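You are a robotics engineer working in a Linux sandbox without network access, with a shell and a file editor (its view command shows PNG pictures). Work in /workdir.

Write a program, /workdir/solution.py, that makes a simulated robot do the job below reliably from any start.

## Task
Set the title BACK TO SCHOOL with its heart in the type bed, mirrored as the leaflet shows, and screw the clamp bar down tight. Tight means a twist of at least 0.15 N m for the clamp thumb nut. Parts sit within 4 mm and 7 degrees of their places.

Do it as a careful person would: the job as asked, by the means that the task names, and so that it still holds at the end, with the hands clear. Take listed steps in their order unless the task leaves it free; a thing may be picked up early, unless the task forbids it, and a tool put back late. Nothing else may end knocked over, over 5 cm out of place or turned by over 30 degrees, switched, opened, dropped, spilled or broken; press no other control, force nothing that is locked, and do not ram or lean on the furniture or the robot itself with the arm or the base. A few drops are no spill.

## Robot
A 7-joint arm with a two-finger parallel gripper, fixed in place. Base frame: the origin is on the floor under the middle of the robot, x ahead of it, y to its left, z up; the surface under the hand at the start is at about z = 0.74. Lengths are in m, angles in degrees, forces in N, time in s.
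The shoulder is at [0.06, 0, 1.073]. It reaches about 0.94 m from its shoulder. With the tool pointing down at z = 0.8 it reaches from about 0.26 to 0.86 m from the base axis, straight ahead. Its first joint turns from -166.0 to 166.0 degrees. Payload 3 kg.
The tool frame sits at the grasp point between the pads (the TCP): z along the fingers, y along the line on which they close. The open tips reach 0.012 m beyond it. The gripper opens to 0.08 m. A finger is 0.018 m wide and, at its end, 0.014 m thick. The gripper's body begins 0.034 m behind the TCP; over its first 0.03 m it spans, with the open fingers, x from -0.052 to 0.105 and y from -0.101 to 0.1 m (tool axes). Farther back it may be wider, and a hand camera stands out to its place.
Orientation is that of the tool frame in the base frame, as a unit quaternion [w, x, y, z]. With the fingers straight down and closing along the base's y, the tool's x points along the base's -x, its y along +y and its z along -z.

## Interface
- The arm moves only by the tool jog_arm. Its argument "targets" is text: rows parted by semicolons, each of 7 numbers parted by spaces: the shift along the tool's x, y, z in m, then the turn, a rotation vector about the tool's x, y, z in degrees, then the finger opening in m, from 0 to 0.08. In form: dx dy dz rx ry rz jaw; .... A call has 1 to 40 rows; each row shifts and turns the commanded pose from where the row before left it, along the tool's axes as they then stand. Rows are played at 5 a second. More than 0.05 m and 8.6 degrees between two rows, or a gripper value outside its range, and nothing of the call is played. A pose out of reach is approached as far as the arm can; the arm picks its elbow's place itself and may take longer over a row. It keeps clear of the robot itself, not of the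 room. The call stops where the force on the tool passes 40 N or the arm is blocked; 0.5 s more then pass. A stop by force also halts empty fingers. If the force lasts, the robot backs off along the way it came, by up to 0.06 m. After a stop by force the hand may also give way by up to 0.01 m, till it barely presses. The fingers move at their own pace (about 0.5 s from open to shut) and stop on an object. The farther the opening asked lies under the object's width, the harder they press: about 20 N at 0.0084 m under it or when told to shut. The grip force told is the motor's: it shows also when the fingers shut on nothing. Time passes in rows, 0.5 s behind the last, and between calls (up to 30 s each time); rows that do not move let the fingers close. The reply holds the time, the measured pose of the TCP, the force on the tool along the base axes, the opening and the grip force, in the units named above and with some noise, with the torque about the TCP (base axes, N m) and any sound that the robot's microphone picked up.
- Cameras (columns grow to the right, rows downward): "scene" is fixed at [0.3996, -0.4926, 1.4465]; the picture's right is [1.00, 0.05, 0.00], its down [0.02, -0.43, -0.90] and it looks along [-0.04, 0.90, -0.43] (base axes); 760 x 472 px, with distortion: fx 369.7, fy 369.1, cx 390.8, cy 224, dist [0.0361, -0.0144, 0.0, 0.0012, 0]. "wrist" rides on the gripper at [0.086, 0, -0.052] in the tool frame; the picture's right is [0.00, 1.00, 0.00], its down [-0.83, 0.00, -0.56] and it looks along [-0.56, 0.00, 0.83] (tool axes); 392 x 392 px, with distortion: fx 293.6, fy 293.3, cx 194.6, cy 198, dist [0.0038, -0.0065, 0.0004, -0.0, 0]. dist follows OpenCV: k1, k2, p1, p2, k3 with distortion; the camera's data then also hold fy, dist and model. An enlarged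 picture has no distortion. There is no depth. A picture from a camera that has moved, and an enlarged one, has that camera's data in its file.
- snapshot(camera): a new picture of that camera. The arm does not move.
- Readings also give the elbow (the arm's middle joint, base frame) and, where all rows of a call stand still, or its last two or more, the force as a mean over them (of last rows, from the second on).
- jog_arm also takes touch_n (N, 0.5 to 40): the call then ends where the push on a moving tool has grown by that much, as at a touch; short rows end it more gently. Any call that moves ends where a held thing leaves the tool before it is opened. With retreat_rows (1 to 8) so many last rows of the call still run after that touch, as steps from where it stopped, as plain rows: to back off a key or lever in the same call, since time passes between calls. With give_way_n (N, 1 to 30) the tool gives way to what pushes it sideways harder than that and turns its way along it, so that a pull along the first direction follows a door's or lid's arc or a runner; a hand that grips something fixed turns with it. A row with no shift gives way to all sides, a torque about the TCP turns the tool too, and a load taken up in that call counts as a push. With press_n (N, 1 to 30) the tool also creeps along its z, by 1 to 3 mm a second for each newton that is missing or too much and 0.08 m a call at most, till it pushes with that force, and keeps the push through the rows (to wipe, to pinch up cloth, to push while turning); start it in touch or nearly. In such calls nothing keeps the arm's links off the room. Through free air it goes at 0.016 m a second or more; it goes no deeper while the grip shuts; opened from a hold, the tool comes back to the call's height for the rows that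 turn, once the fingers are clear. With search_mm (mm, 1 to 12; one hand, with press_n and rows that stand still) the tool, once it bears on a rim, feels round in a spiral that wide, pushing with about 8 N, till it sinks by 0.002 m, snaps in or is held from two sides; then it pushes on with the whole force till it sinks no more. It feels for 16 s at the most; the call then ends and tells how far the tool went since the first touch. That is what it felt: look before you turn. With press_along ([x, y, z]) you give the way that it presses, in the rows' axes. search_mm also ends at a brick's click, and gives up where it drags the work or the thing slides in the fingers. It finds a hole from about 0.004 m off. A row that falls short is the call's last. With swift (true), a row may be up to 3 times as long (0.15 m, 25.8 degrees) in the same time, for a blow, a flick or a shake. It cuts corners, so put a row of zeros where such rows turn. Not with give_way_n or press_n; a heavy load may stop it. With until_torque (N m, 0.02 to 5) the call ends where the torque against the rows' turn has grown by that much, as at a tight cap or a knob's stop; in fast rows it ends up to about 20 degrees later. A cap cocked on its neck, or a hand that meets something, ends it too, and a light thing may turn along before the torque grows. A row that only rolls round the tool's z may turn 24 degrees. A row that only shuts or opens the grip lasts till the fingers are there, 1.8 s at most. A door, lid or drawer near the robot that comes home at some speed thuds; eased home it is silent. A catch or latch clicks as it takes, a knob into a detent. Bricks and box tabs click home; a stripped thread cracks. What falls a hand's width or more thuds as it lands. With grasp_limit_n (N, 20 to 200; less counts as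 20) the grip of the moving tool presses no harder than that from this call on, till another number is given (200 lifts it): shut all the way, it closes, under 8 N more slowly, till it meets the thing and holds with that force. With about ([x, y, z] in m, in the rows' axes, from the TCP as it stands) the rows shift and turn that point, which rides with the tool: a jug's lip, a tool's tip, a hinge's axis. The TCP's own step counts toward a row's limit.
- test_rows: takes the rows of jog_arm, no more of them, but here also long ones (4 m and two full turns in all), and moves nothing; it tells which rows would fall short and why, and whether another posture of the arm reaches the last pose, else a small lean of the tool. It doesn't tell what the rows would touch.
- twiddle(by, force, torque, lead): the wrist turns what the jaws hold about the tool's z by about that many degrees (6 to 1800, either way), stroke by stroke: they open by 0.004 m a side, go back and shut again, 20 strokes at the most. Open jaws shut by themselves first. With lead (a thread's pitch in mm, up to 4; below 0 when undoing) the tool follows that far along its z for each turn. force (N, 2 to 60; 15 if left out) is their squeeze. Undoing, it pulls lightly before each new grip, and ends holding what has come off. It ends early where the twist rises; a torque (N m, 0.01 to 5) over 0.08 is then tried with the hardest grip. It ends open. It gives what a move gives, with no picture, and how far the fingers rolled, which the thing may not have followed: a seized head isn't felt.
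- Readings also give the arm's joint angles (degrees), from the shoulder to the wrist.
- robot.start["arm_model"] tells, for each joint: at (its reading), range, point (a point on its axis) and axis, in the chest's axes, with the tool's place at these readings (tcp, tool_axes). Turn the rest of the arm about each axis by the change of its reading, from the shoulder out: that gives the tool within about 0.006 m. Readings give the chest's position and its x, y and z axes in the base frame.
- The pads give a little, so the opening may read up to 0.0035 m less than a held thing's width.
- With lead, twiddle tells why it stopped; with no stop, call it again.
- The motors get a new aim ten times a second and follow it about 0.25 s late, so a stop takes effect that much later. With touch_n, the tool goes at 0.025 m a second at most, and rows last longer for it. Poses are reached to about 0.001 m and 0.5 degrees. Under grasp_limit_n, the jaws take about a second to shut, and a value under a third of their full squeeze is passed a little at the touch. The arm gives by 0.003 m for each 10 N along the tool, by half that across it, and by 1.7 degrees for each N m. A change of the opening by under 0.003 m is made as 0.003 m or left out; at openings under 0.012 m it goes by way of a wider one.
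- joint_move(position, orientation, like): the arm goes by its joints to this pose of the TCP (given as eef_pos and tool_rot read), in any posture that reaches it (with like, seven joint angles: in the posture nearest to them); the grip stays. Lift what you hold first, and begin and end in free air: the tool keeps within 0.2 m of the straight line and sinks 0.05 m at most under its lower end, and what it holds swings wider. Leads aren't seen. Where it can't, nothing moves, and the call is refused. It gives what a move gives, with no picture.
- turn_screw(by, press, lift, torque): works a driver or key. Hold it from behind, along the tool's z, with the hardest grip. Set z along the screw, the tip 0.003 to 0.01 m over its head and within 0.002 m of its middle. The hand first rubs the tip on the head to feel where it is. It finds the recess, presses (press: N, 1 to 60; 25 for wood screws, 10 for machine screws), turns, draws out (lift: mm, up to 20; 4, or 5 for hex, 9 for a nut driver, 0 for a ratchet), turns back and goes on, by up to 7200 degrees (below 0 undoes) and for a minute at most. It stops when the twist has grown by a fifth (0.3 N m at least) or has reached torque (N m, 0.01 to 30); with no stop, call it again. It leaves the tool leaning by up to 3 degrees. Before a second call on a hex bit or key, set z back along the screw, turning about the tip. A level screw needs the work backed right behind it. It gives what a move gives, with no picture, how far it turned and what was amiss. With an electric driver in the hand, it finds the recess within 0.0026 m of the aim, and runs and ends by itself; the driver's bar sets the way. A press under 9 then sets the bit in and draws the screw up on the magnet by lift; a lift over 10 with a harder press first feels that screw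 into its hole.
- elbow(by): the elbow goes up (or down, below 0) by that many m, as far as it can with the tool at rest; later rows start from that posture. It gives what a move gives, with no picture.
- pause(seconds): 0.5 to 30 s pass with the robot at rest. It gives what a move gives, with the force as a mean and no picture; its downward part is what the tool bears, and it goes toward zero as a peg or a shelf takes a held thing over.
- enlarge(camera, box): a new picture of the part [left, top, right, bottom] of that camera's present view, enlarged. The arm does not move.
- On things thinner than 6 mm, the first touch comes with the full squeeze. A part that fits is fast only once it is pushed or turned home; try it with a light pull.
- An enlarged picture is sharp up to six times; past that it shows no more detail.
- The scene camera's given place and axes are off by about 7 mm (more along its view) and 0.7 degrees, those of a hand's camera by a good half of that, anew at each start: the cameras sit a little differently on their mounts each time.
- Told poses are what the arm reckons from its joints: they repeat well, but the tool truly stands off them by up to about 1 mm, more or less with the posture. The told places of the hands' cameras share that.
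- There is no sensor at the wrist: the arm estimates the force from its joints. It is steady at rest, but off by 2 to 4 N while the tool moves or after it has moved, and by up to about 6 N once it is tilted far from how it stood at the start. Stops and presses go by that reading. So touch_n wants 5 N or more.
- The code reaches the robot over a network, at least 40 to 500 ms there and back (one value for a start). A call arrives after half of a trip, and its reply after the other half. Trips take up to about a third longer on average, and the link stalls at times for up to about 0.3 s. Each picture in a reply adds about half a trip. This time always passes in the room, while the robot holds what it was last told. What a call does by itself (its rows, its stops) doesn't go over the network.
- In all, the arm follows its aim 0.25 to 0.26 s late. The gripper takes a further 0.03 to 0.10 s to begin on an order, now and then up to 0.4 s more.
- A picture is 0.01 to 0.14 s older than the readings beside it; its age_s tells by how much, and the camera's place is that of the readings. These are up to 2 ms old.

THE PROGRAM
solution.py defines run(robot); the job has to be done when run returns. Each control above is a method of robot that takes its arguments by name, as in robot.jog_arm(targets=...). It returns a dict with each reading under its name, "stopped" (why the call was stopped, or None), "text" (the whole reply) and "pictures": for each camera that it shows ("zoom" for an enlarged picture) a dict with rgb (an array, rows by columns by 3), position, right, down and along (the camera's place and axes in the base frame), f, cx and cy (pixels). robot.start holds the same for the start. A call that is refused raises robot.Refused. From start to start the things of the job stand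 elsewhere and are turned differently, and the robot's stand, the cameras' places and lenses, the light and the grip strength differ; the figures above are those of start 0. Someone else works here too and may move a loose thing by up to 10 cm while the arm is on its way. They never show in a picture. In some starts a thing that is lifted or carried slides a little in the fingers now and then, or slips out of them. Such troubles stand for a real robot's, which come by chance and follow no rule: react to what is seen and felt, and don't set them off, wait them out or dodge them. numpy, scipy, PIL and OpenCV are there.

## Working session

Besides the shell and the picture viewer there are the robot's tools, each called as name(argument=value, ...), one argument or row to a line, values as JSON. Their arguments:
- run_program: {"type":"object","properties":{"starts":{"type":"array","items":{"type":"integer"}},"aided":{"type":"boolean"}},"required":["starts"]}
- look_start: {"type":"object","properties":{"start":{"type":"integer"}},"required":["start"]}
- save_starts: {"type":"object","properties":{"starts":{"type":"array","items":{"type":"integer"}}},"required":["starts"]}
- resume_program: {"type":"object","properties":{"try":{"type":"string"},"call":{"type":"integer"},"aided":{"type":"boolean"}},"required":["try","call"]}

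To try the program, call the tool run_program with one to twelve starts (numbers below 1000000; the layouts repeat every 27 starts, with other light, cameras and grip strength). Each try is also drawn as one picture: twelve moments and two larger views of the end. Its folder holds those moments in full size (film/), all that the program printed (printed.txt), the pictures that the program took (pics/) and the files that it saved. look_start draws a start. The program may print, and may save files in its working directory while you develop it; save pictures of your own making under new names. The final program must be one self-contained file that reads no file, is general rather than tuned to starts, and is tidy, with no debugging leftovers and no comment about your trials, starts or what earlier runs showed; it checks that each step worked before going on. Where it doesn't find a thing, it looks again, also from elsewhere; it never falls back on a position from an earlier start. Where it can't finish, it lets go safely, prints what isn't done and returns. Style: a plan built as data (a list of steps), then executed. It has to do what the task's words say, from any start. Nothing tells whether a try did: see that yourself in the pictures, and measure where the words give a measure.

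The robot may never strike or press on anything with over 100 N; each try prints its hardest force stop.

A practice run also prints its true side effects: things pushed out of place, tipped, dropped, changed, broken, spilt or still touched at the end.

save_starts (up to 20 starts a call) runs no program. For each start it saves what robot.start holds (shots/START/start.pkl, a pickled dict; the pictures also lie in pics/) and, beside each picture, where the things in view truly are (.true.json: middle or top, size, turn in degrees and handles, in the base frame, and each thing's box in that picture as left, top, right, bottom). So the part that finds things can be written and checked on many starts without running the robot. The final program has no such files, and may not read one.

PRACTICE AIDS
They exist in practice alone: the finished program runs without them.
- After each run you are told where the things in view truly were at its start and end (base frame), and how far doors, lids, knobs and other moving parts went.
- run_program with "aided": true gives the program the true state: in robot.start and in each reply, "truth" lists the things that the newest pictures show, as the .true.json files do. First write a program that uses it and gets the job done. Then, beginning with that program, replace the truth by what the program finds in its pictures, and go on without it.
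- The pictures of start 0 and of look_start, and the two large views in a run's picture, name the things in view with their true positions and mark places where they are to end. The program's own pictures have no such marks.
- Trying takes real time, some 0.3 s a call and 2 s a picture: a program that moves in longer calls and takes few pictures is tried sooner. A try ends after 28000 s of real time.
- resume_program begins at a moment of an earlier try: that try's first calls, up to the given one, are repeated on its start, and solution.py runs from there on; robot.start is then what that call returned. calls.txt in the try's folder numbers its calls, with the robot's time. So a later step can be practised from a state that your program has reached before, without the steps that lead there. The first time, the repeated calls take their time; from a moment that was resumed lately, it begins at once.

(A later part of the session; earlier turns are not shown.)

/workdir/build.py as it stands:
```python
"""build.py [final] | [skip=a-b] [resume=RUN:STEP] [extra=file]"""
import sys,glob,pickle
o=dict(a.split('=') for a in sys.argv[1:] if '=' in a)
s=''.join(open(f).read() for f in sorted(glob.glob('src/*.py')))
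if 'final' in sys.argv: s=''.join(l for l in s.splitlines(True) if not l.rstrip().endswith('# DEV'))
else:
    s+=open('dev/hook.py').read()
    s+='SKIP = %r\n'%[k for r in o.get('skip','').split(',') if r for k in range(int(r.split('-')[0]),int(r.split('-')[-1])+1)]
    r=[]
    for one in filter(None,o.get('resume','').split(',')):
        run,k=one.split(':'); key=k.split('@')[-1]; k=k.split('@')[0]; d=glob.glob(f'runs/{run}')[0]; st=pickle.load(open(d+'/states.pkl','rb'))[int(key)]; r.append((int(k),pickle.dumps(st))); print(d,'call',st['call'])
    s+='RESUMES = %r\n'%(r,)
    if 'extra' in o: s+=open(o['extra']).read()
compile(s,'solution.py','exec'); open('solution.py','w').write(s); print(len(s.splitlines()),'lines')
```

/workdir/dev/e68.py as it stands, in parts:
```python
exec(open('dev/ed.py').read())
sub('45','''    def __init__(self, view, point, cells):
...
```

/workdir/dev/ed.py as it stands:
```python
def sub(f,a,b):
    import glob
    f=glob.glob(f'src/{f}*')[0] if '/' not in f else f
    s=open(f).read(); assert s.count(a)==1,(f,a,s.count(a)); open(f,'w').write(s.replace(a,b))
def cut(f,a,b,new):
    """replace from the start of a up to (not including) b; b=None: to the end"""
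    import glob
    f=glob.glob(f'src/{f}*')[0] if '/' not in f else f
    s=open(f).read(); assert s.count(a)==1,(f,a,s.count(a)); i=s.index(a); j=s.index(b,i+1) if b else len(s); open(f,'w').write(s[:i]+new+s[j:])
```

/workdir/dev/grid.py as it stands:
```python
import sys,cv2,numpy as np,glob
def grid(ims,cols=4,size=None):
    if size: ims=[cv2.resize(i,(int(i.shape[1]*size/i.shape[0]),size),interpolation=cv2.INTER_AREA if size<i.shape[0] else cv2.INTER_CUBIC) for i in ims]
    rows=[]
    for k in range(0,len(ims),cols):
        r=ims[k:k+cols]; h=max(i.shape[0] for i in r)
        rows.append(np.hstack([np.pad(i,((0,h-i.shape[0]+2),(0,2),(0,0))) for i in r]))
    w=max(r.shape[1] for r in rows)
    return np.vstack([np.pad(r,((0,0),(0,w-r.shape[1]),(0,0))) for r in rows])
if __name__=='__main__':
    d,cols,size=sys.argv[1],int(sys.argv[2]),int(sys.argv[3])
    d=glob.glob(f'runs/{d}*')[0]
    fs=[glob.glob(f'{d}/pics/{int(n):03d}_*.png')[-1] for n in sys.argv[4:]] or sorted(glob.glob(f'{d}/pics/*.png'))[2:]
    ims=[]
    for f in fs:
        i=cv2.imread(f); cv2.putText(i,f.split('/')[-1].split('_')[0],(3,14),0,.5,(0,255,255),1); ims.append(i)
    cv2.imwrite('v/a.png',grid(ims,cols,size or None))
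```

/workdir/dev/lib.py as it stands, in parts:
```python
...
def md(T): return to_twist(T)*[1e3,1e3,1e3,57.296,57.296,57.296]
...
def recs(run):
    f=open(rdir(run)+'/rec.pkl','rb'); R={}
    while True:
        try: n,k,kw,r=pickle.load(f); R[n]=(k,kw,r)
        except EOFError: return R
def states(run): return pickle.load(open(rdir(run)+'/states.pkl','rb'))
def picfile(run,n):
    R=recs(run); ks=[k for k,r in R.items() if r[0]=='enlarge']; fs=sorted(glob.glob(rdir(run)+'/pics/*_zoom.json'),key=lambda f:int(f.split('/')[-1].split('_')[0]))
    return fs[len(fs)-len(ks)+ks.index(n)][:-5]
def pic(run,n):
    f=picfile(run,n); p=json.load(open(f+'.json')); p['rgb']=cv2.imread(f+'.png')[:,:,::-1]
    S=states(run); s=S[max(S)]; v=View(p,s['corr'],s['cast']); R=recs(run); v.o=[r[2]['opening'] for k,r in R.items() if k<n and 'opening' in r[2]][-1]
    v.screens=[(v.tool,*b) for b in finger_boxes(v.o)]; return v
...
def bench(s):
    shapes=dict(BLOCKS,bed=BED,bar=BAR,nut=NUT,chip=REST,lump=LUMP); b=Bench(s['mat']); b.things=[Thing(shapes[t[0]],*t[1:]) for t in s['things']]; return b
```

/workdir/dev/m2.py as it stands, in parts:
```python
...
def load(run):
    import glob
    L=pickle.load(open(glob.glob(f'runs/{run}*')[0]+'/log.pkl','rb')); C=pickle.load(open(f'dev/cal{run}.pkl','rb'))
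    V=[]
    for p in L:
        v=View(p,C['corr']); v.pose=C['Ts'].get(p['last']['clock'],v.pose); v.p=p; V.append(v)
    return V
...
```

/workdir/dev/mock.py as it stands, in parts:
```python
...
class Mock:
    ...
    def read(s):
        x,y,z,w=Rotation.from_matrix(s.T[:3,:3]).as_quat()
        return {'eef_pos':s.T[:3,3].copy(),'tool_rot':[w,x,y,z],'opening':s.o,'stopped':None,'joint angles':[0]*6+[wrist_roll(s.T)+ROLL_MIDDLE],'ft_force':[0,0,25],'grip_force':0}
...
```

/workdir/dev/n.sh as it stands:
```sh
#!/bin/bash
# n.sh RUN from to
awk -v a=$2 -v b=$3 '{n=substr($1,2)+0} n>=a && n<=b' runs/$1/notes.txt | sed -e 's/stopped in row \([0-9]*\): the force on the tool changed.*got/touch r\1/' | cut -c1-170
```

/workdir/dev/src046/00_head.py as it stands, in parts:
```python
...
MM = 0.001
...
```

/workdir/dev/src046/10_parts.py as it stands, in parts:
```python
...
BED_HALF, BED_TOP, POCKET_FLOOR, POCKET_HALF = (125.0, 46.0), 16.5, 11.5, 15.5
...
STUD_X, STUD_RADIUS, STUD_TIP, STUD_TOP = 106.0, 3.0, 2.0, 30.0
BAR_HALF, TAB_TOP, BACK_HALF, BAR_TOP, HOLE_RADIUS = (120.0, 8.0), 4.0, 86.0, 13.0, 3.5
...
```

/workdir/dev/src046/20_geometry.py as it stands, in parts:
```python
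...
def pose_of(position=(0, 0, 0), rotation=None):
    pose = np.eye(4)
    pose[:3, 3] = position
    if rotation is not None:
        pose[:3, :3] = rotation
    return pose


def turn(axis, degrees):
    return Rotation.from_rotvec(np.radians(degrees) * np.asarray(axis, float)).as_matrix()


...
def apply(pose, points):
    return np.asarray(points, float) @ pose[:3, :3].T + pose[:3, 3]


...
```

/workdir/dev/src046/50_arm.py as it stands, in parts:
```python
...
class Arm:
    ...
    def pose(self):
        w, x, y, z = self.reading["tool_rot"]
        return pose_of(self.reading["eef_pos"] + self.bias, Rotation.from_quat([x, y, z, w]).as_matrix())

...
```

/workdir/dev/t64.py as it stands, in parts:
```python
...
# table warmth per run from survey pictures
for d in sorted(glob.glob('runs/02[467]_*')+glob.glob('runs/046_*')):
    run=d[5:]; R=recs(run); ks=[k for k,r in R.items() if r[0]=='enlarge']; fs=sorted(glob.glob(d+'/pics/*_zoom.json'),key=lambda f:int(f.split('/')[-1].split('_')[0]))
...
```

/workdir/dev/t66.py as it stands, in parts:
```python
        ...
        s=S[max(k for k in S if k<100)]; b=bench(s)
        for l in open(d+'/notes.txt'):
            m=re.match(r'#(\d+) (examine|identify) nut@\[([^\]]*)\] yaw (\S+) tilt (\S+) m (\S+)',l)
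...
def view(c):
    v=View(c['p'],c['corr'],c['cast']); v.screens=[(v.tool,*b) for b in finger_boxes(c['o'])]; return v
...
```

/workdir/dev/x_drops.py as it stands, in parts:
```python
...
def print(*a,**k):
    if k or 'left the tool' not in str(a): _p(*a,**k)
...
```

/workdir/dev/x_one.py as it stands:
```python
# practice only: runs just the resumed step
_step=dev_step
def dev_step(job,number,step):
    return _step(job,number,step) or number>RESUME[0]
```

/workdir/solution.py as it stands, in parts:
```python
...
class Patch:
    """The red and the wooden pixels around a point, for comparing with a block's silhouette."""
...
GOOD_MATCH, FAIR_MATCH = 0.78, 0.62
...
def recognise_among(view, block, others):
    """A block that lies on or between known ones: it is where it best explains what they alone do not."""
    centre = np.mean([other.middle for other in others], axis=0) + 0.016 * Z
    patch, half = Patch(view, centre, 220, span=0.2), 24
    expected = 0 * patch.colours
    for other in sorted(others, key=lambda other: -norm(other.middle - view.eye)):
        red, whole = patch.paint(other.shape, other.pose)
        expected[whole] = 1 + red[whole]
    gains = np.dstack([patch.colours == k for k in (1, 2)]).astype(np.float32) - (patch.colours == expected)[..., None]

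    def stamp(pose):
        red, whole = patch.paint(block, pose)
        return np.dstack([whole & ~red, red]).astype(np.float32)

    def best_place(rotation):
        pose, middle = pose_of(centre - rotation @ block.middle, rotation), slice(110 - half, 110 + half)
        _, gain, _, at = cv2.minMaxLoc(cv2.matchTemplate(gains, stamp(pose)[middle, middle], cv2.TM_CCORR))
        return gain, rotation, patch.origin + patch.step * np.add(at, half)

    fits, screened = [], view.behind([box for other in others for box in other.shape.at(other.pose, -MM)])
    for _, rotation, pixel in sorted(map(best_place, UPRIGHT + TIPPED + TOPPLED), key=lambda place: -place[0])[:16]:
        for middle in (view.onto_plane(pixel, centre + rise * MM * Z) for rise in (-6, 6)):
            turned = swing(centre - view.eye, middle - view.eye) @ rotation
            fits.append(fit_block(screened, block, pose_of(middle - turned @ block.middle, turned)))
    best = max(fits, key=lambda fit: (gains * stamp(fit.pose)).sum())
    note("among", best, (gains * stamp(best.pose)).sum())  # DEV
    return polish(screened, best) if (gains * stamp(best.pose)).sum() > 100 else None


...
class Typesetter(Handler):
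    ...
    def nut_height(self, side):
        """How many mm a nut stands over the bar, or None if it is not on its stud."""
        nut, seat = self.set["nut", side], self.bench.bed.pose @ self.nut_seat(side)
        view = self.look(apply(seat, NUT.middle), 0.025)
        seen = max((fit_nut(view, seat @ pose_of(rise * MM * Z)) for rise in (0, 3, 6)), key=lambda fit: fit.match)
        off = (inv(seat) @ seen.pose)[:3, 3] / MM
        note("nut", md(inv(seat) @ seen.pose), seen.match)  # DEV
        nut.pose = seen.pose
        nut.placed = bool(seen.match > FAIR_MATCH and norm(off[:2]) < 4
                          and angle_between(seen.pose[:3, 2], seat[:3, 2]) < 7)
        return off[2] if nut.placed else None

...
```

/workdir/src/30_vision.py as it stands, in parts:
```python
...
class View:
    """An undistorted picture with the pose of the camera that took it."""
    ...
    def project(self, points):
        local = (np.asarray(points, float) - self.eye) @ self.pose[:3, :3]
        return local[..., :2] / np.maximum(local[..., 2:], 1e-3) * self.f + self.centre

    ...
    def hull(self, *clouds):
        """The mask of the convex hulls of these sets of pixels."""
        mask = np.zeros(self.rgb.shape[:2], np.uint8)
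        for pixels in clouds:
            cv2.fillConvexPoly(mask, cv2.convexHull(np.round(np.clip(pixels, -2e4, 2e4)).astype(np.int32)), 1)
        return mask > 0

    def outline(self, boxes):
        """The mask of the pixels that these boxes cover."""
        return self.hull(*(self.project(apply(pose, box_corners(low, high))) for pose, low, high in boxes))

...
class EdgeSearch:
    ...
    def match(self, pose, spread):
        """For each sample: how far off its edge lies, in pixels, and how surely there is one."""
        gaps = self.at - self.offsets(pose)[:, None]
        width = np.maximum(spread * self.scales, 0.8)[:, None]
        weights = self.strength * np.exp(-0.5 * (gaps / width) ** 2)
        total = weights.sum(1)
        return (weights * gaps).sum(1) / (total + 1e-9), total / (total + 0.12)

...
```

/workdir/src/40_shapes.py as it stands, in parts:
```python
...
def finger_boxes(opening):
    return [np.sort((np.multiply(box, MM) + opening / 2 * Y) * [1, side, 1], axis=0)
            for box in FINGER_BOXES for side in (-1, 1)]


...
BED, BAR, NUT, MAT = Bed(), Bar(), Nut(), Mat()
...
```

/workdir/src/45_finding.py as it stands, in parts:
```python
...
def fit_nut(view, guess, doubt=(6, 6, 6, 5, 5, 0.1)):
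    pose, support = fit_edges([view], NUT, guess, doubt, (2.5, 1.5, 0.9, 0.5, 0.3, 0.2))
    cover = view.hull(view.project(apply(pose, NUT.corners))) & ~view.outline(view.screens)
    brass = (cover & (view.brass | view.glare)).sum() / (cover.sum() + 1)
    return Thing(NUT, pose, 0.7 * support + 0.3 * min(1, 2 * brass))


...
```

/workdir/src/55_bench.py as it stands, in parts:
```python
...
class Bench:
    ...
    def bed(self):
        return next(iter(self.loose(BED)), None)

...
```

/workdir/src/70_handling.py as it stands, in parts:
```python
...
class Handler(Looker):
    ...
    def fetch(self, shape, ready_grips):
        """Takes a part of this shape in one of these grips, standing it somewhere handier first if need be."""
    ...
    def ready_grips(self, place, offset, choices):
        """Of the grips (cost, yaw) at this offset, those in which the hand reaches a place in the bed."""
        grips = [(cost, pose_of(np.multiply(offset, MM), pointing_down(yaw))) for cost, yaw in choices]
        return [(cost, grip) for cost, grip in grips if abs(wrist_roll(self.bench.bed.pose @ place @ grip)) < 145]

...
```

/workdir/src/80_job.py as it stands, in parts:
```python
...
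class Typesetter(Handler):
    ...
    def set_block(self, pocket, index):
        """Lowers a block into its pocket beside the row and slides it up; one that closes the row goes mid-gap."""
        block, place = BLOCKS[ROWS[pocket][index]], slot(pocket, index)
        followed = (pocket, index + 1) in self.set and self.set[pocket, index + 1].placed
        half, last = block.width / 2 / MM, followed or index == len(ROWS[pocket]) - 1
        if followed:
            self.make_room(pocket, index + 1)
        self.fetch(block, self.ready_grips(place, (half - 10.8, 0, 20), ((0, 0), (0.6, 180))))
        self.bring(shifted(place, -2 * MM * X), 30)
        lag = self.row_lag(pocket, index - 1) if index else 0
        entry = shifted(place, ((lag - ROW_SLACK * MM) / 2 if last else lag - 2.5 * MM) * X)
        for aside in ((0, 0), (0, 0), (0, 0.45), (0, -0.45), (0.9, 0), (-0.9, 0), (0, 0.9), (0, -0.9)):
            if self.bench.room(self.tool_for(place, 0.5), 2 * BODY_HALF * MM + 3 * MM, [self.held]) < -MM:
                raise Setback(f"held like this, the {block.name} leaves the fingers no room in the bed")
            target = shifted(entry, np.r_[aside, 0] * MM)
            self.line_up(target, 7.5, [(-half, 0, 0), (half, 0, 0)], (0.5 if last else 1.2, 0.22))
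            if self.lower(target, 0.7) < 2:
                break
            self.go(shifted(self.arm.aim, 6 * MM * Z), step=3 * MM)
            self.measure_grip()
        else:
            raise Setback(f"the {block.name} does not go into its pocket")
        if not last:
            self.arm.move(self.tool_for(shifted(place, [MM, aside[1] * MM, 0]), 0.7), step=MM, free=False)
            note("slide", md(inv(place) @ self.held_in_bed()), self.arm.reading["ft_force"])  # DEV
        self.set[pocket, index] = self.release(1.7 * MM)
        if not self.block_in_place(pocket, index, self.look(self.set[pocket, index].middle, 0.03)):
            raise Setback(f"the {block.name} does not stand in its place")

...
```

resume_program(
  try="046_start1000",
  call=538,
  aided=true,
)

```text
start 1000: the program ran to its end; ended at 1448 s after 308 calls; force stops 0; side effects: none; picture: runs/052_start1000/film.png
truly, at the start (base frame, m): steel type bed middle [0.442, 0.513, 0.761], turned -45.0 degrees; letter b type block middle [0.414, 0.776, 0.758], turned 74.0 degrees; letter a type block middle [0.383, 0.363, 0.752], turned -63.0 degrees; letter c type block middle [0.484, 0.692, 0.758], turned -92.0 degrees; letter k type block middle [0.346, 0.649, 0.758], turned -111.0 degrees; heart type block middle [0.357, 0.291, 0.752], turned -61.0 degrees; letter t type block middle [0.674, 0.175, 0.749], turned 143.0 degrees; letter o type block middle [0.267, 0.714, 0.758], turned -166.0 degrees; letter s type block middle [0.63, 0.422, 0.758], turned -54.0 degrees; letter c type block middle [0.276, 0.462, 0.752], turned -166.0 degrees; letter h type block middle [0.767, 0.357, 0.758], turned -119.0 degrees; letter o type block middle [0.258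, 0.602, 0.758], turned -32.0 degrees; letter o type block middle [0.653, 0.347, 0.758], turned 10.0 degrees; letter l type block middle [0.639, 0.573, 0.758], turned -3.0 degrees; black clamp bar middle [0.509, 0.58, 0.759], turned -45.0 degrees; clamp thumb nut middle [0.538, 0.606, 0.751], turned -24.0 degrees
truly, at the end (base frame, m): steel type bed middle [0.442, 0.513, 0.761], turned -45.0 degrees; letter b type block middle [0.579, 0.398, 0.758], turned -45.0 degrees; letter a type block middle [0.484, 0.5, 0.769], turned -44.0 degrees; letter c type block middle [0.448, 0.477, 0.769], turned -45.0 degrees; letter k type block middle [0.457, 0.527, 0.769], turned -45.0 degrees; heart type block middle [0.443, 0.542, 0.769], turned -45.0 degrees; letter t type block middle [0.429, 0.556, 0.769], turned -45.0 degrees; letter o type block middle [0.408, 0.518, 0.769], turned -45.0 degrees; letter s type block middle [0.46, 0.465, 0.769], turned -43.0 degrees; letter c type block middle [0.47, 0.514, 0.769], turned -45.0 degrees; letter h type block middle [0.435, 0.49, 0.769], turned -45.0 degrees; letter o type block middle [0.416, 0.569, 0.769], turned -45.0 degrees; letter o type block middle [0.421, 0.504, 0.769], turned -45.0 degrees; letter l type block middle [0.394, 0.53, 0.769], turned -45.0 degrees; black clamp bar middle [0.509, 0.58, 0.759], turned -45.0 degrees; clamp thumb nut middle [0.538, 0.606, 0.751], turned -24.0 degrees
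proofread the title: the arm was stopped (stopped in row 6: the force on the tool changed by as much as was asked; the commanded pose now lies on the row's line, as far along as the tool got)
proofread the title: the arm was stopped (stopped in row 7: the force on the tool changed by as much as was asked; the commanded pose now lies on the row's line, as far along as the tool got)
proofread the title: the arm was stopped (stopped in row 6: the force on the tool changed by as much as was asked; the commanded pose now lies on the row's line, as far along as the tool got)
proofread the title: the arm was stopped (stopped in row 6: the force on the tool changed by as much as was asked; the commanded pose now lies on the row's line, as far along as the tool got)
proofread the title: the arm was stopped (stopped in row 7: the force on the tool changed by as much as was asked; the commanded pose now lies on the row's line, as far along as the tool got)
proofread the title: the arm was stopped (stopped in row 7: the force on the tool changed by as much as was asked; the commanded pose now lies on the row's line, as far along as the tool got)
Not done: proofread the title; lay the clamp bar on; seat the clamp bar; start the right nut; tighten the right nut; start the left nut; tighten the left nut; inspect the work
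```

```bash
cd /workdir; bash dev/n.sh 052_start1000 540 680 | grep -v "steel\|placed [CKhTOHL]" | cut -c1-140 | grep -v "grasp\|examine\|down\|identify\|gone" | head -50; python3 - <<'E'
exec(open('dev/lib.py').read())
R=recs('052_start1000')
for n,(k,kw,r) in R.items():
    if r.get('stopped') and kw.get('touch_n')==8:
        T={t['name']:t for t in r['truth']}; bed=T['steel type bed']; F=inv(pose_of(bed['centre'],turn(Z,bed['yaw'])))
        print(n,r['ft_force'],r['opening'],[(k[7],(apply(F,T[k]['centre'])*1e3).round(1),T[k]['yaw']) for k in T if k[:8] in('letter b','letter a','letter s')],(apply(F,r['eef_pos'])*1e3).round(1))
E
```

```text
#546 study [ 0.25  0.51  0.16  0.06  0.27 -0.12] [ 0.   -0.   -0.13  0.11  0.19 -0.  ] 0.7918
#547 placed B [-4.32 -1.87 -0.24  2.94 -0.19  1.91] 0.221
#547 placed A [-1.78 -0.01 -0.1  -0.24 -0.   -0.05] 0.8327
#549 placed S [ 0.04  0.19  0.15  0.96 -0.53  0.35] 0.8384
#553 bed [-0.1  -1.09 -0.11  0.05 -0.07 -0.01] 0.81
#575 shut 0.0232 0.024 43.7 [-0.18  0.37  0.06  0.09 -0.12  0.17]
#579 stopped: touch r14
#590 shut 0.023 0.024 43 [-0.49 -0.54 -0.47  0.21 -0.1   0.07]
#594 bed [ 1.46 -0.05 -0.2   0.   -0.    0.09] 0.8716
#595 in hand [-0.02  0.08 -0.05  0.32 -1.04  0.04] 0.6444 0.023
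#596 stopped: touch r6
#596 PRINT proofread the title: the arm was stopped (touch r6)
#600 stopped: touch r13
#609 study [-1.41  0.81  0.28 -0.35  0.22 -0.14] [ 0.   -0.   -0.17 -0.29  0.15  0.  ] 0.8023
#615 study [ 0.09  0.39 -0.23 -0.18  0.29  0.03] [ 0.   -0.   -0.4  -0.18  0.29  0.  ] 0.8186
#616 placed B [-5.2  -1.19 -0.16  1.41  1.94  1.14] 0.2101
#616 placed A [-3.2  -0.06 -0.05  0.02  0.06  0.55] 0.8318
#618 placed S [-0.24 -0.47  0.2   1.15 -0.79  0.77] 0.8493
#622 bed [-0.52 -1.27  0.13  0.06 -0.09  0.05] 0.8014
#637 shut 0.0232 0.024 43.4 [ 0.03  0.43 -0.03 -0.06  0.15  0.3 ]
#641 bed [ 2.09 -0.04 -0.16  0.   -0.    0.11] 0.8791
#642 in hand [-0.06  0.07  0.13  0.19 -0.98  0.24] 0.7152 0.0232
#643 stopped: touch r7
#643 PRINT proofread the title: the arm was stopped (touch r7)
#647 stopped: touch r13
#656 study [-1.59  0.98  0.11 -0.44  0.31 -0.09] [ 0.    0.   -0.32 -0.38  0.22  0.  ] 0.8102
#662 study [-0.03 -0.    0.12  0.06  0.26 -0.02] [-0.    0.   -0.2   0.06  0.26 -0.  ] 0.8111
#663 placed B [-4.98 -1.39 -0.16  0.11  1.36  0.91] 0.2323
#663 placed A [-3.2  -0.06 -0.08 -0.06  0.27 -0.31] 0.838
#665 placed S [-0.16 -0.42  0.21  1.09 -1.06  0.75] 0.8302
#669 bed [-0.44 -0.92  0.14  0.06 -0.1   0.05] 0.8109
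596 [-0.2, -0.4, 1.9] 0.023 [('b', array([59.4, 21.2, 19. ]), -45.0), ('a', array([38.2, 21.2,  8. ]), -44.0), ('s', array([ 47.4, -21.9,   8. ]), -45.0)] [58.9 21.  28.5]
643 [-1.2, -2.5, 2.3] 0.0232 [('b', array([60.1, 20.5, 19. ]), -45.0), ('a', array([38.2, 21.2,  8. ]), -45.0), ('s', array([ 47.4, -21.9,   8. ]), -45.0)] [59.1 21.1 28.1]
690 [-0.1, -1.7, 1.8] 0.0232 [('b', array([59.4, 21.2, 20. ]), -45.0), ('a', array([38.2, 21.2,  8. ]), -45.0), ('s', array([ 47.4, -21.9,   8. ]), -45.0)] [58.4 21.4 28.8]
737 [-1.4, -1.1, 0.5] 0.0232 [('b', array([59.4, 21.2, 19. ]), -45.0), ('a', array([38.2, 21.2,  8. ]), -45.0), ('s', array([ 47.4, -21.9,   8. ]), -44.0)] [58.5 20.6 28.2]
784 [-0.9, -1.1, 2.7] 0.0232 [('b', array([56.6, 21.2, 20. ]), -45.0), ('a', array([38.2, 21.2,  8. ]), -45.0), ('s', array([ 46.7, -21.2,   8. ]), -43.0)] [55.2 21.4 29.2]
831 [-2.4, -2.7, 4.2] 0.0232 [('b', array([60.1, 21.9, 20. ]), -45.0), ('a', array([38.9, 21.9,  8. ]), -44.0), ('s', array([ 46.7, -21.2,   8. ]), -43.0)] [58.4 21.5 29.7]
```

```bash
cd /workdir && cat > dev/e69.py <<'E'
exec(open('dev/ed.py').read())
sub('80','''        self.fetch(block, self.ready_grips(place, (half - 10.8, 0, 20), ((0, 0), (0.6, 180))))
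''','''        off_neighbour = (10.8 - half) * (followed - bool(index))
        self.fetch(block, self.ready_grips(place, (off_neighbour, 0, 20), ((0, 0), (0.6, 180))))
''')
sub('45','''view.hull(view.project(apply(pose, NUT.corners))) & ~view.outline(view.screens)''','''view.hull(view.project(apply(pose, NUT.corners)))''')
E
python3 dev/e69.py
cat > dev/t68.py <<'E'
# on-stud nut fits: new match against the logged one
exec(open('dev/lib.py').read())
import re
out=[]
for d in sorted(glob.glob('runs/02[467]_*')):
    run=d[5:]; R=recs(run); S=states(run); ks=[k for k,r in R.items() if r[0]=='enlarge']; fs=sorted(glob.glob(d+'/pics/*_zoom.json'),key=lambda f:int(f.split('/')[-1].split('_')[0]))
    s=S[max(S)]; b=bench(s); rows=[]
    for l in open(d+'/notes.txt'):
        m=re.match(r'#(\d+) nut \[([^\]]*)\] (\S+)',l)
        if not m: continue
        n=int(m[1]); f=fs[len(fs)-len(ks)+ks.index(n)]; old=np.array(m[2].split(),float)
        p=json.load(open(f)); p['rgb']=cv2.imread(f[:-5]+'.png')[:,:,::-1]; v=View(p,s['corr'],s['cast'])
        o=[r[2]['opening'] for k,r in R.items() if k<n and 'opening' in r[2]][-1]; v.screens=[(v.tool,*x) for x in finger_boxes(o)]
        seat=min((b.bed.pose@pose_of(np.multiply((sd*STUD_X,0,BED_TOP+TAB_TOP),MM)) for sd in (1,-1)),key=lambda T:norm(v.project(T[:3,3])-v.size/2))
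        t=max((fit_nut(v,seat@pose_of(r*MM*Z)) for r in (0,3,6)),key=lambda f:f.match)
        rows.append((t.match,float(m[3]),md(inv(seat)@t.pose)[2]-old[2],n))
    if rows:
        r=np.array(rows); i=r[:,0].argmin(); print(run,len(r),'min new',r[i,:2],int(r[i,3]),'min old',r[:,1].min().round(2),'dz',np.abs(r[:,2]).max().round(1))
E
export OMP_NUM_THREADS=1; python3 dev/t68.py; python3 build.py resume=046_start1000:17 extra=dev/x_one.py
```

```text
024_start109 14 min new [0.9 0.9] 598 min old 0.9 dz 1.1
024_start115 14 min new [0.91 0.91] 647 min old 0.91 dz 1.1
024_start116 14 min new [0.9 0.9] 580 min old 0.9 dz 1.1
024_start117 14 min new [0.91 0.91] 586 min old 0.91 dz 0.9
024_start128 14 min new [0.9 0.9] 621 min old 0.9 dz 0.6
024_start129 24 min new [0.57 0.48] 556 min old 0.48 dz 16.4
024_start130 17 min new [0.9 0.9] 613 min old 0.9 dz 0.6
024_start134 14 min new [0.91 0.91] 542 min old 0.91 dz 1.3
026_start165 14 min new [0.89 0.89] 519 min old 0.89 dz 1.8
026_start166 14 min new [0.9 0.9] 526 min old 0.62 dz 1.4
026_start167 15 min new [0.89 0.89] 610 min old 0.89 dz 1.6
026_start172 24 min new [0.9 0.6] 621 min old 0.6 dz 2.0
026_start173 14 min new [0.9 0.9] 567 min old 0.9 dz 1.2
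026_start175 14 min new [0.9 0.9] 504 min old 0.9 dz 1.1
026_start176 14 min new [0.91 0.9 ] 566 min old 0.9 dz 0.9
026_start177 14 min new [0.9 0.9] 563 min old 0.9 dz 1.6
026_start178 24 min new [0.91 0.91] 541 min old 0.61 dz 0.8
026_start180 24 min new [0.9 0.9] 544 min old 0.6 dz 0.6
026_start181 14 min new [0.9  0.91] 468 min old 0.9 dz 0.8
026_start186 14 min new [0.9 0.9] 635 min old 0.9 dz 1.4
027_start189 14 min new [0.89 0.89] 610 min old 0.89 dz 0.9
027_start190 14 min new [0.9 0.9] 544 min old 0.9 dz 0.8
027_start191 14 min new [0.9 0.9] 573 min old 0.9 dz 0.9
027_start194 14 min new [0.66 0.91] 642 min old 0.89 dz 6.4
027_start196 14 min new [0.9 0.9] 612 min old 0.9 dz 1.2
027_start197 14 min new [0.91 0.91] 542 min old 0.91 dz 0.4
027_start198 15 min new [0.9 0.9] 588 min old 0.9 dz 1.1
027_start205 14 min new [0.9 0.9] 554 min old 0.9 dz 0.5
027_start206 14 min new [0.9 0.9] 575 min old 0.9 dz 0.5
027_start209 14 min new [0.91 0.91] 610 min old 0.91 dz 0.9
027_start212 14 min new [0.9 0.9] 586 min old 0.9 dz 0.5
runs/046_start1000 call 538
2366 lines
```

resume_program(
  try="046_start1000",
  call=538,
  aided=true,
)

```text
start 1000: the program ran to its end; ended at 1154 s after 88 calls; force stops 0; side effects: none; picture: runs/053_start1000/film.png
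truly, at the start (base frame, m): steel type bed middle [0.442, 0.513, 0.761], turned -45.0 degrees; letter b type block middle [0.414, 0.776, 0.758], turned 74.0 degrees; letter a type block middle [0.383, 0.363, 0.752], turned -63.0 degrees; letter c type block middle [0.484, 0.692, 0.758], turned -92.0 degrees; letter k type block middle [0.346, 0.649, 0.758], turned -111.0 degrees; heart type block middle [0.357, 0.291, 0.752], turned -61.0 degrees; letter t type block middle [0.674, 0.175, 0.749], turned 143.0 degrees; letter o type block middle [0.267, 0.714, 0.758], turned -166.0 degrees; letter s type block middle [0.63, 0.422, 0.758], turned -54.0 degrees; letter c type block middle [0.276, 0.462, 0.752], turned -166.0 degrees; letter h type block middle [0.767, 0.357, 0.758], turned -119.0 degrees; letter o type block middle [0.258, 0.602, 0.758], turned -32.0 degrees; letter o type block middle [0.653, 0.347, 0.758], turned 10.0 degrees; letter l type block middle [0.639, 0.573, 0.758], turned -3.0 degrees; black clamp bar middle [0.509, 0.58, 0.759], turned -45.0 degrees; clamp thumb nut middle [0.538, 0.606, 0.751], turned -24.0 degrees
truly, at the end (base frame, m): steel type bed middle [0.442, 0.513, 0.761], turned -45.0 degrees; letter b type block middle [0.499, 0.486, 0.769], turned -45.0 degrees; letter a type block middle [0.484, 0.5, 0.769], turned -45.0 degrees; letter c type block middle [0.448, 0.476, 0.769], turned -45.0 degrees; letter k type block middle [0.458, 0.527, 0.769], turned -45.0 degrees; heart type block middle [0.443, 0.542, 0.769], turned -45.0 degrees; letter t type block middle [0.429, 0.556, 0.769], turned -45.0 degrees; letter o type block middle [0.408, 0.517, 0.769], turned -45.0 degrees; letter s type block middle [0.46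, 0.464, 0.769], turned -45.0 degrees; letter c type block middle [0.47, 0.514, 0.769], turned -45.0 degrees; letter h type block middle [0.436, 0.49, 0.769], turned -45.0 degrees; letter o type block middle [0.416, 0.569, 0.769], turned -45.0 degrees; letter o type block middle [0.422, 0.503, 0.769], turned -45.0 degrees; letter l type block middle [0.395, 0.53, 0.769], turned -45.0 degrees; black clamp bar middle [0.509, 0.58, 0.759], turned -45.0 degrees; clamp thumb nut middle [0.538, 0.606, 0.751], turned -24.0 degrees
The title is set and clamped.
```

```bash
cd /workdir; bash dev/n.sh 027_start194 625 660 | grep -v "settle\|stopped" | cut -c1-130; python3 - <<'E'
exec(open('dev/lib.py').read())
run='027_start194'; S=states(run); v=pic(run,642); ims=[]
for k in sorted(S)[-5:]:
    b=bench(S[k])
    seat=min((b.bed.pose@pose_of(np.multiply((sd*STUD_X,0,BED_TOP+TAB_TOP),MM)) for sd in (1,-1)),key=lambda T:norm(v.project(T[:3,3])-v.size/2))
    t=max((fit_nut(v,seat@pose_of(r*MM*Z)) for r in (0,3,6)),key=lambda f:f.match); print(k,S[k]['call'],seat[:3,3]*1e3,md(inv(seat)@t.pose),t.match)
E
```

```text
#629 nut [-0.19  0.49  6.14  0.63 -0.06 -0.  ] 0.9148
#629 ===== 23 tighten the left nut robot 1158s real 1472s
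#632 bed [-0.11 -0.48 -0.03 -0.01  0.01  0.13] 0.8702
#633 nut [-0.31 -0.24  6.41  0.03  0.19  0.  ] 0.9076
#641 bed [ 0.13 -0.17 -0.08 -0.    0.02  0.1 ] 0.8627
#642 nut [-0.61 -0.15  4.19  0.09  0.14  0.  ] 0.909
#648 bed [ 0.03 -1.66  0.14 -0.    0.02  0.47] 0.8656
#649 nut [-0.41 -0.2   2.05  0.12  0.08 -0.  ] 0.9122
#655 bed [-0.02 -1.3  -0.08 -0.    0.02  0.62] 0.8669
#656 nut [-0.54 -0.15  0.63  0.1   0.19  0.  ] 0.9153
21 565 [401.68 478.93 766.15] [ 1.21  0.    4.76 -0.2  -0.14  0.  ] 0.9084288904227731
22 605 [401.52 478.13 765.94] [ 0.53 -0.46  4.96 -0.13 -0.1   0.  ] 0.9084766781102123
23 629 [401.92 477.87 766.76] [ 0.62 -0.93  4.12 -0.11 -0.1   0.  ] 0.9082064069016482
24 669 [397.55 482.24 767.01] [  4.78   3.01   9.12 -11.99  -8.06   0.  ] 0.6662763370553902
25 681 [395.92 482.7  765.36] [ 8.81  4.97  7.08 -9.32 -0.81 -0.  ] 0.6566408002772364
```

```bash
cd /workdir && python3 - <<'E'
exec(open('dev/ed.py').read())
sub('80','nut.placed = bool(seen.match > FAIR_MATCH and','nut.placed = bool(seen.match > GOOD_MATCH and')
sub('45','''    patch, half = Patch(view, centre, 220, span=0.2), 24
''','''    patch, half = Patch(view, centre, 220, span=0.2), 24
    inner = slice(patch.cells // 2 - half, patch.cells // 2 + half)
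''')
sub('45','''        pose, middle = pose_of(centre - rotation @ block.middle, rotation), slice(110 - half, 110 + half)
''','''        pose = pose_of(centre - rotation @ block.middle, rotation)
''')
sub('45','stamp(pose)[middle, middle]','stamp(pose)[inner, inner]')
E
export OMP_NUM_THREADS=1 OPENBLAS_NUM_THREADS=1; timeout 500 python3 dev/mock.py 0 5 21 24 2>&1 | tail -5; python3 build.py final; python3 dev/unused.py; grep -n "note(\|DEV\|md(" solution.py; awk 'length>120' solution.py; python3 -m pyflakes solution.py 2>&1 | head; cp solution.py dev/final054.py; rm -rf dev/src054; cp -r src dev/src054; sed -n 1,45p solution.py; cat src/50_arm.py
```

```text
0 333 13s B B A C C K heart T T O S C H H O O L RAKE bar bar nut nut []
5 313 15s B B A C K heart T T T O S C H O O O L bar nut nut []
21 275 1s B A C K heart T O S C H O O L bar nut nut []
24 353 22s B B A A C K K heart heart heart T O S S C H O O L L bar bar nut nut []
2277 lines
undefined set()
python3.13: No module named pyflakes
"""Sets BACK (heart) TO / SCHOOL, mirrored, in the type bed, lays the clamp bar on and screws it down.

The hand camera finds every part by fitting its known shape to the picture. Each part is measured again
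just before it is taken, in the fingers over the bed, and after it has been let go. PLAN, at the end of
the file, lists the steps.
"""

import copy
import itertools
from dataclasses import dataclass

import cv2
import numpy as np
from numpy.linalg import inv, norm
from scipy.ndimage import gaussian_filter1d, maximum_filter1d
from scipy.optimize import linprog
from scipy.spatial.transform import Rotation

MM = 0.001
X, Y, Z = np.eye(3)

# --------------------------------------------------------------------------------------
# The robot (lengths in m, angles in degrees)
# --------------------------------------------------------------------------------------

CAMERA_MOUNT = np.array([[0, -0.826797, -0.5625, 0.08635],  # the hand camera's told pose in the tool frame
                         [1, 0, 0, 0],
                         [0, -0.5625, 0.826797, -0.0519],
                         [0, 0, 0, 1]])
CAMERA_SLANT = 34.2  # between its line of sight and the fingers
SHOULDER = np.array([0.06, 0.0, 1.073])
WRIST_BEHIND, WRIST_ASIDE = 0.207, 0.088  # where the wrist joint lies from the grasp point
ROLL_MIDDLE = -45.0  # the middle of the last joint's range
NEAREST = 0.33  # how near the shoulder's upright axis the tool may travel
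LONGEST_STRETCH = 0.716  # from the shoulder to the wrist
PITCH_RANGE = (-25, 45)  # how far the tool may lean about the line on which the fingers close
JAW_OPEN, JAW_LOOKING, JAW_ROLLING, JAW_RAKING = 0.08, 0.07, 0.034, 0.012
APPROACH = 0.06  # how far the hand comes in along its fingers
STROKE = 66.0  # how far a nut is turned in one grip
GIVE = 0.0003  # how far the arm yields along the tool to each newton
TABLE = 0.74
# --------------------------------------------------------------------------------------
# The kit and the hand (lengths in mm; a part's frame lies in the middle of its underside)
# --------------------------------------------------------------------------------------

# --------------------------------------------------------------------------------------
# The arm and its camera
# --------------------------------------------------------------------------------------


class Setback(Exception):
    """A step did not work out; it may be tried again."""


def pointing_down(yaw, pitch=0.0):
    """A tool rotation whose camera looks toward the heading yaw; pitch raises the camera's side."""
    return turn(Z, yaw) @ np.diag([-1.0, 1.0, -1.0]) @ turn(Y, pitch)


def lean_and_yaw(pose):
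    lean = swing(-Z, pose[:3, 2])
    return Rotation.from_matrix(lean).as_rotvec(), heading(-lean.T @ pose[:3, 0])


def bearing(point):
    return heading(point - SHOULDER)


def wrist_roll(pose):
    """About how far the last joint stands from the middle of its range at this pose."""
    return wrap(bearing(pose[:3, 3]) - lean_and_yaw(pose)[1] - ROLL_MIDDLE)


def stretch(pose):
    """The least distance from the shoulder to the wrist at this pose."""
    way = pose[:3, 3] - WRIST_BEHIND * pose[:3, 2] - SHOULDER
    along = way @ pose[:3, 2]
    return np.hypot(along, norm(way - along * pose[:3, 2]) - WRIST_ASIDE)


def viewpoint(target, distance, yaw, slant):
    """The tool pose from which the camera looks at a point, slant degrees off the vertical."""
    rotation = pointing_down(yaw, CAMERA_SLANT - slant)
    return pose_of(target - rotation @ apply(CAMERA_MOUNT, distance * Z), rotation)


def backed_off(tool, distance):
    return tool @ pose_of(-distance * Z)


def between(a, b, share):
    twist = to_twist(inv(a) @ b)
    return a @ from_twist(share * twist)


class Arm:
    """Moves the tool to poses in the base frame and takes pictures with the hand camera."""

    def __init__(self, robot):
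        self.robot = robot
        self.reading = robot.start
        self.jaw = min(JAW_OPEN, self.opening)
        self.strength = 0.0  # the hardest grip so far, in N
        self.correction = np.eye(4)  # the camera's true pose in its told one
        self.cast = 0.0  # how much warmer than usual its pictures are
        self.lens = robot.snapshot(camera="wrist")["pictures"]["wrist"]
        self.bias = View(self.lens).tool[:3, 3] - self.reading["eef_pos"]
        self.aim = self.pose

    @property
    def pose(self):
        w, x, y, z = self.reading["tool_rot"]
        return pose_of(self.reading["eef_pos"] + self.bias, Rotation.from_quat([x, y, z, w]).as_matrix())

    @property
    def opening(self):
        return self.reading["opening"]

    def _text(self, stations):
        rows, last = [], self.aim
        for pose, jaw in stations:
            twist = to_twist(inv(last) @ pose)
            rows.append(" ".join(f"{value:.6f}" for value in (*twist[:3], *np.degrees(twist[3:]), jaw)))
            last = pose
        return "; ".join(rows)

    def play(self, stations, free=True, **options):
        """Plays (pose, opening) rows; returns why they were stopped, or None."""
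        for first in range(0, len(stations), 40):
            part = stations[first:first + 40]
            self.reading = self.robot.jog_arm(targets=self._text(part), **options)
            self.aim, self.jaw = part[-1]
            self.strength = max(self.strength, self.reading["grip_force"])
            if self.reading["stopped"] or "press_n" in options:
                self.aim = self.pose
                return self.reading["stopped"]
        if free:
            self.aim = between(self.aim, self.pose, 0.35)
        return None

    def move(self, *goals, jaw=None, step=0.04, rest=1, **options):
        """Goes through the goals in straight lines."""
        jaw = self.jaw if jaw is None else float(np.clip(jaw, 0, JAW_OPEN))
        poses = [self.aim]
        for goal in goals:
            last = poses[-1]
            twist = to_twist(inv(last) @ goal)
            count = int(max(norm(twist[:3]) / step, np.degrees(norm(twist[3:])) / 8.4)) + 1
            poses += [between(last, goal, (k + 1) / count) for k in range(count)]
        return self.play([(pose, jaw) for pose in poses[1:] + [poses[-1]] * rest], **options)

    def set_jaw(self, opening, **options):
        self.move(jaw=opening, rest=3, free=False, **options)

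    def strokes(self, middle, count, opening):
        """Turns what stands between the fingers clockwise, stroke by stroke, about a tool pose."""
        def roll(jaw, *angles):
            return [(middle @ pose_of(rotation=turn(Z, angle)), jaw) for angle in angles]

        end, part = STROKE / 2, STROKE / 6
        stroke = roll(0, -end, -part, part, end, end) + roll(opening, end, part, -part, -end, -end)
        return self.move(stroke[0][0], jaw=opening, free=False) or self.play(stroke * count, free=False)

    def twist(self, torque):
        """Turns what stands between the fingers on a little; tells whether it resisted with this torque."""
        self.reading = self.robot.twiddle(by=40, force=60, torque=torque, lead=THREAD_PITCH)
        self.aim, self.jaw = self.pose, self.opening
        return "torque" in (self.reading["stopped"] or "")

    def rub_round(self, force):
        """Bears on what lies just ahead of the fingertips and turns it; tells whether the stroke ran through."""
        start, stroke, done = self.aim, pose_of(rotation=turn(Z, STROKE)), False
        for _ in range(5):
            missing = force + self.pose[:3, 2] @ self.reading["ft_force"]
            if missing < 3:
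                done = not self.move(self.aim @ stroke, free=False)
                break
            if self.move(backed_off(self.aim, -missing * GIVE), step=2 * MM, rest=3, free=False):
                break
        self.move(start @ stroke if done else start, rest=3, free=False)
        return done

    def route(self, goal, height, start=None):
        """Waypoints up to a height, across, and down to the goal, keeping the last joint in range."""
        if start is None:
            start = self.aim
            joint = self.reading["joint angles"][6] - ROLL_MIDDLE
            roll_from = joint + wrap(wrist_roll(start) - joint)
        else:
            roll_from = wrist_roll(start)
        roll_to = wrist_roll(goal)
        a, b = (np.r_[pose[:2, 3], max(pose[2, 3], height)] for pose in (start, goal))
        lean_from, lean_to = lean_and_yaw(start)[0], lean_and_yaw(goal)[0]
        count = int(max(norm(b - a) / 0.075, abs(roll_to - roll_from - wrap(bearing(b) - bearing(a))) / 23)) + 1
        waypoints = []
        for share in np.linspace(0, 1, count + 1):
            point = a + share * (b - a)
            outward = (point - SHOULDER) * [1, 1, 0]
            if 0 < share < 1:
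                point = point + unit(outward) * max(0.0, NEAREST - norm(outward))
            lean = Rotation.from_rotvec(lean_from + share * (lean_to - lean_from)).as_matrix()
            yaw = bearing(point) - ROLL_MIDDLE - (roll_from + share * (roll_to - roll_from))
            waypoints.append(pose_of(point, lean @ pointing_down(yaw)))
        return waypoints + [goal]

    def reaches(self, waypoints):
        reply = self.robot.test_rows(targets=self._text([(pose, self.jaw) for pose in waypoints]))
        return "would fall short" not in reply

    def settle(self, goal, miss, tries=14):
        """Steps aside and back until the tool happens to stop where miss(pose) is at most 1."""
        for count in range(tries):
            note("settle", count, md(inv(goal) @ self.pose), miss(self.pose))  # DEV
            if miss(self.pose) <= 1 + 0.06 * count:
                return True
            aside = turn(Z, 137 * count) @ [1.3 * MM, 0, 1.5 * MM]
            self.move(shifted(goal, aside), shifted(goal, aside), goal, rest=3)
        return miss(self.pose) <= 2

    def look(self, points=None, margin=0.0):
        """A picture by the hand camera, enlarged to what holds these points with a margin around them."""
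        lens = self.lens
        size = np.array(lens["rgb"].shape[1::-1])
        low, high = np.zeros(2), size
        if points is not None:
            local = apply(inv(self.pose @ CAMERA_MOUNT @ self.correction), np.atleast_2d(points))
            depth = np.maximum(local[:, 2:], 0.02)
            pixels = local[:, :2] / depth * lens["f"] + [lens["cx"], lens["cy"]]
            low = np.clip((pixels - margin * lens["f"] / depth).min(0), 0, size)
            high = np.clip((pixels + margin * lens["f"] / depth).max(0), 0, size)
            half = np.clip((high - low).max(), size.min() / 6, size.min()) / 2
            middle = np.clip((low + high) / 2, half, size - half)
            low, high = middle - half, middle + half
        reply = self.robot.enlarge(camera="wrist", box=[int(round(v)) for v in (*low, *high)])
        view = View(reply["pictures"]["zoom"], self.correction, self.cast)
        view.screens = [(view.tool, *box) for box in finger_boxes(self.opening)]
        self.bias = view.tool[:3, 3] - self.reading["eef_pos"]
        return view
```

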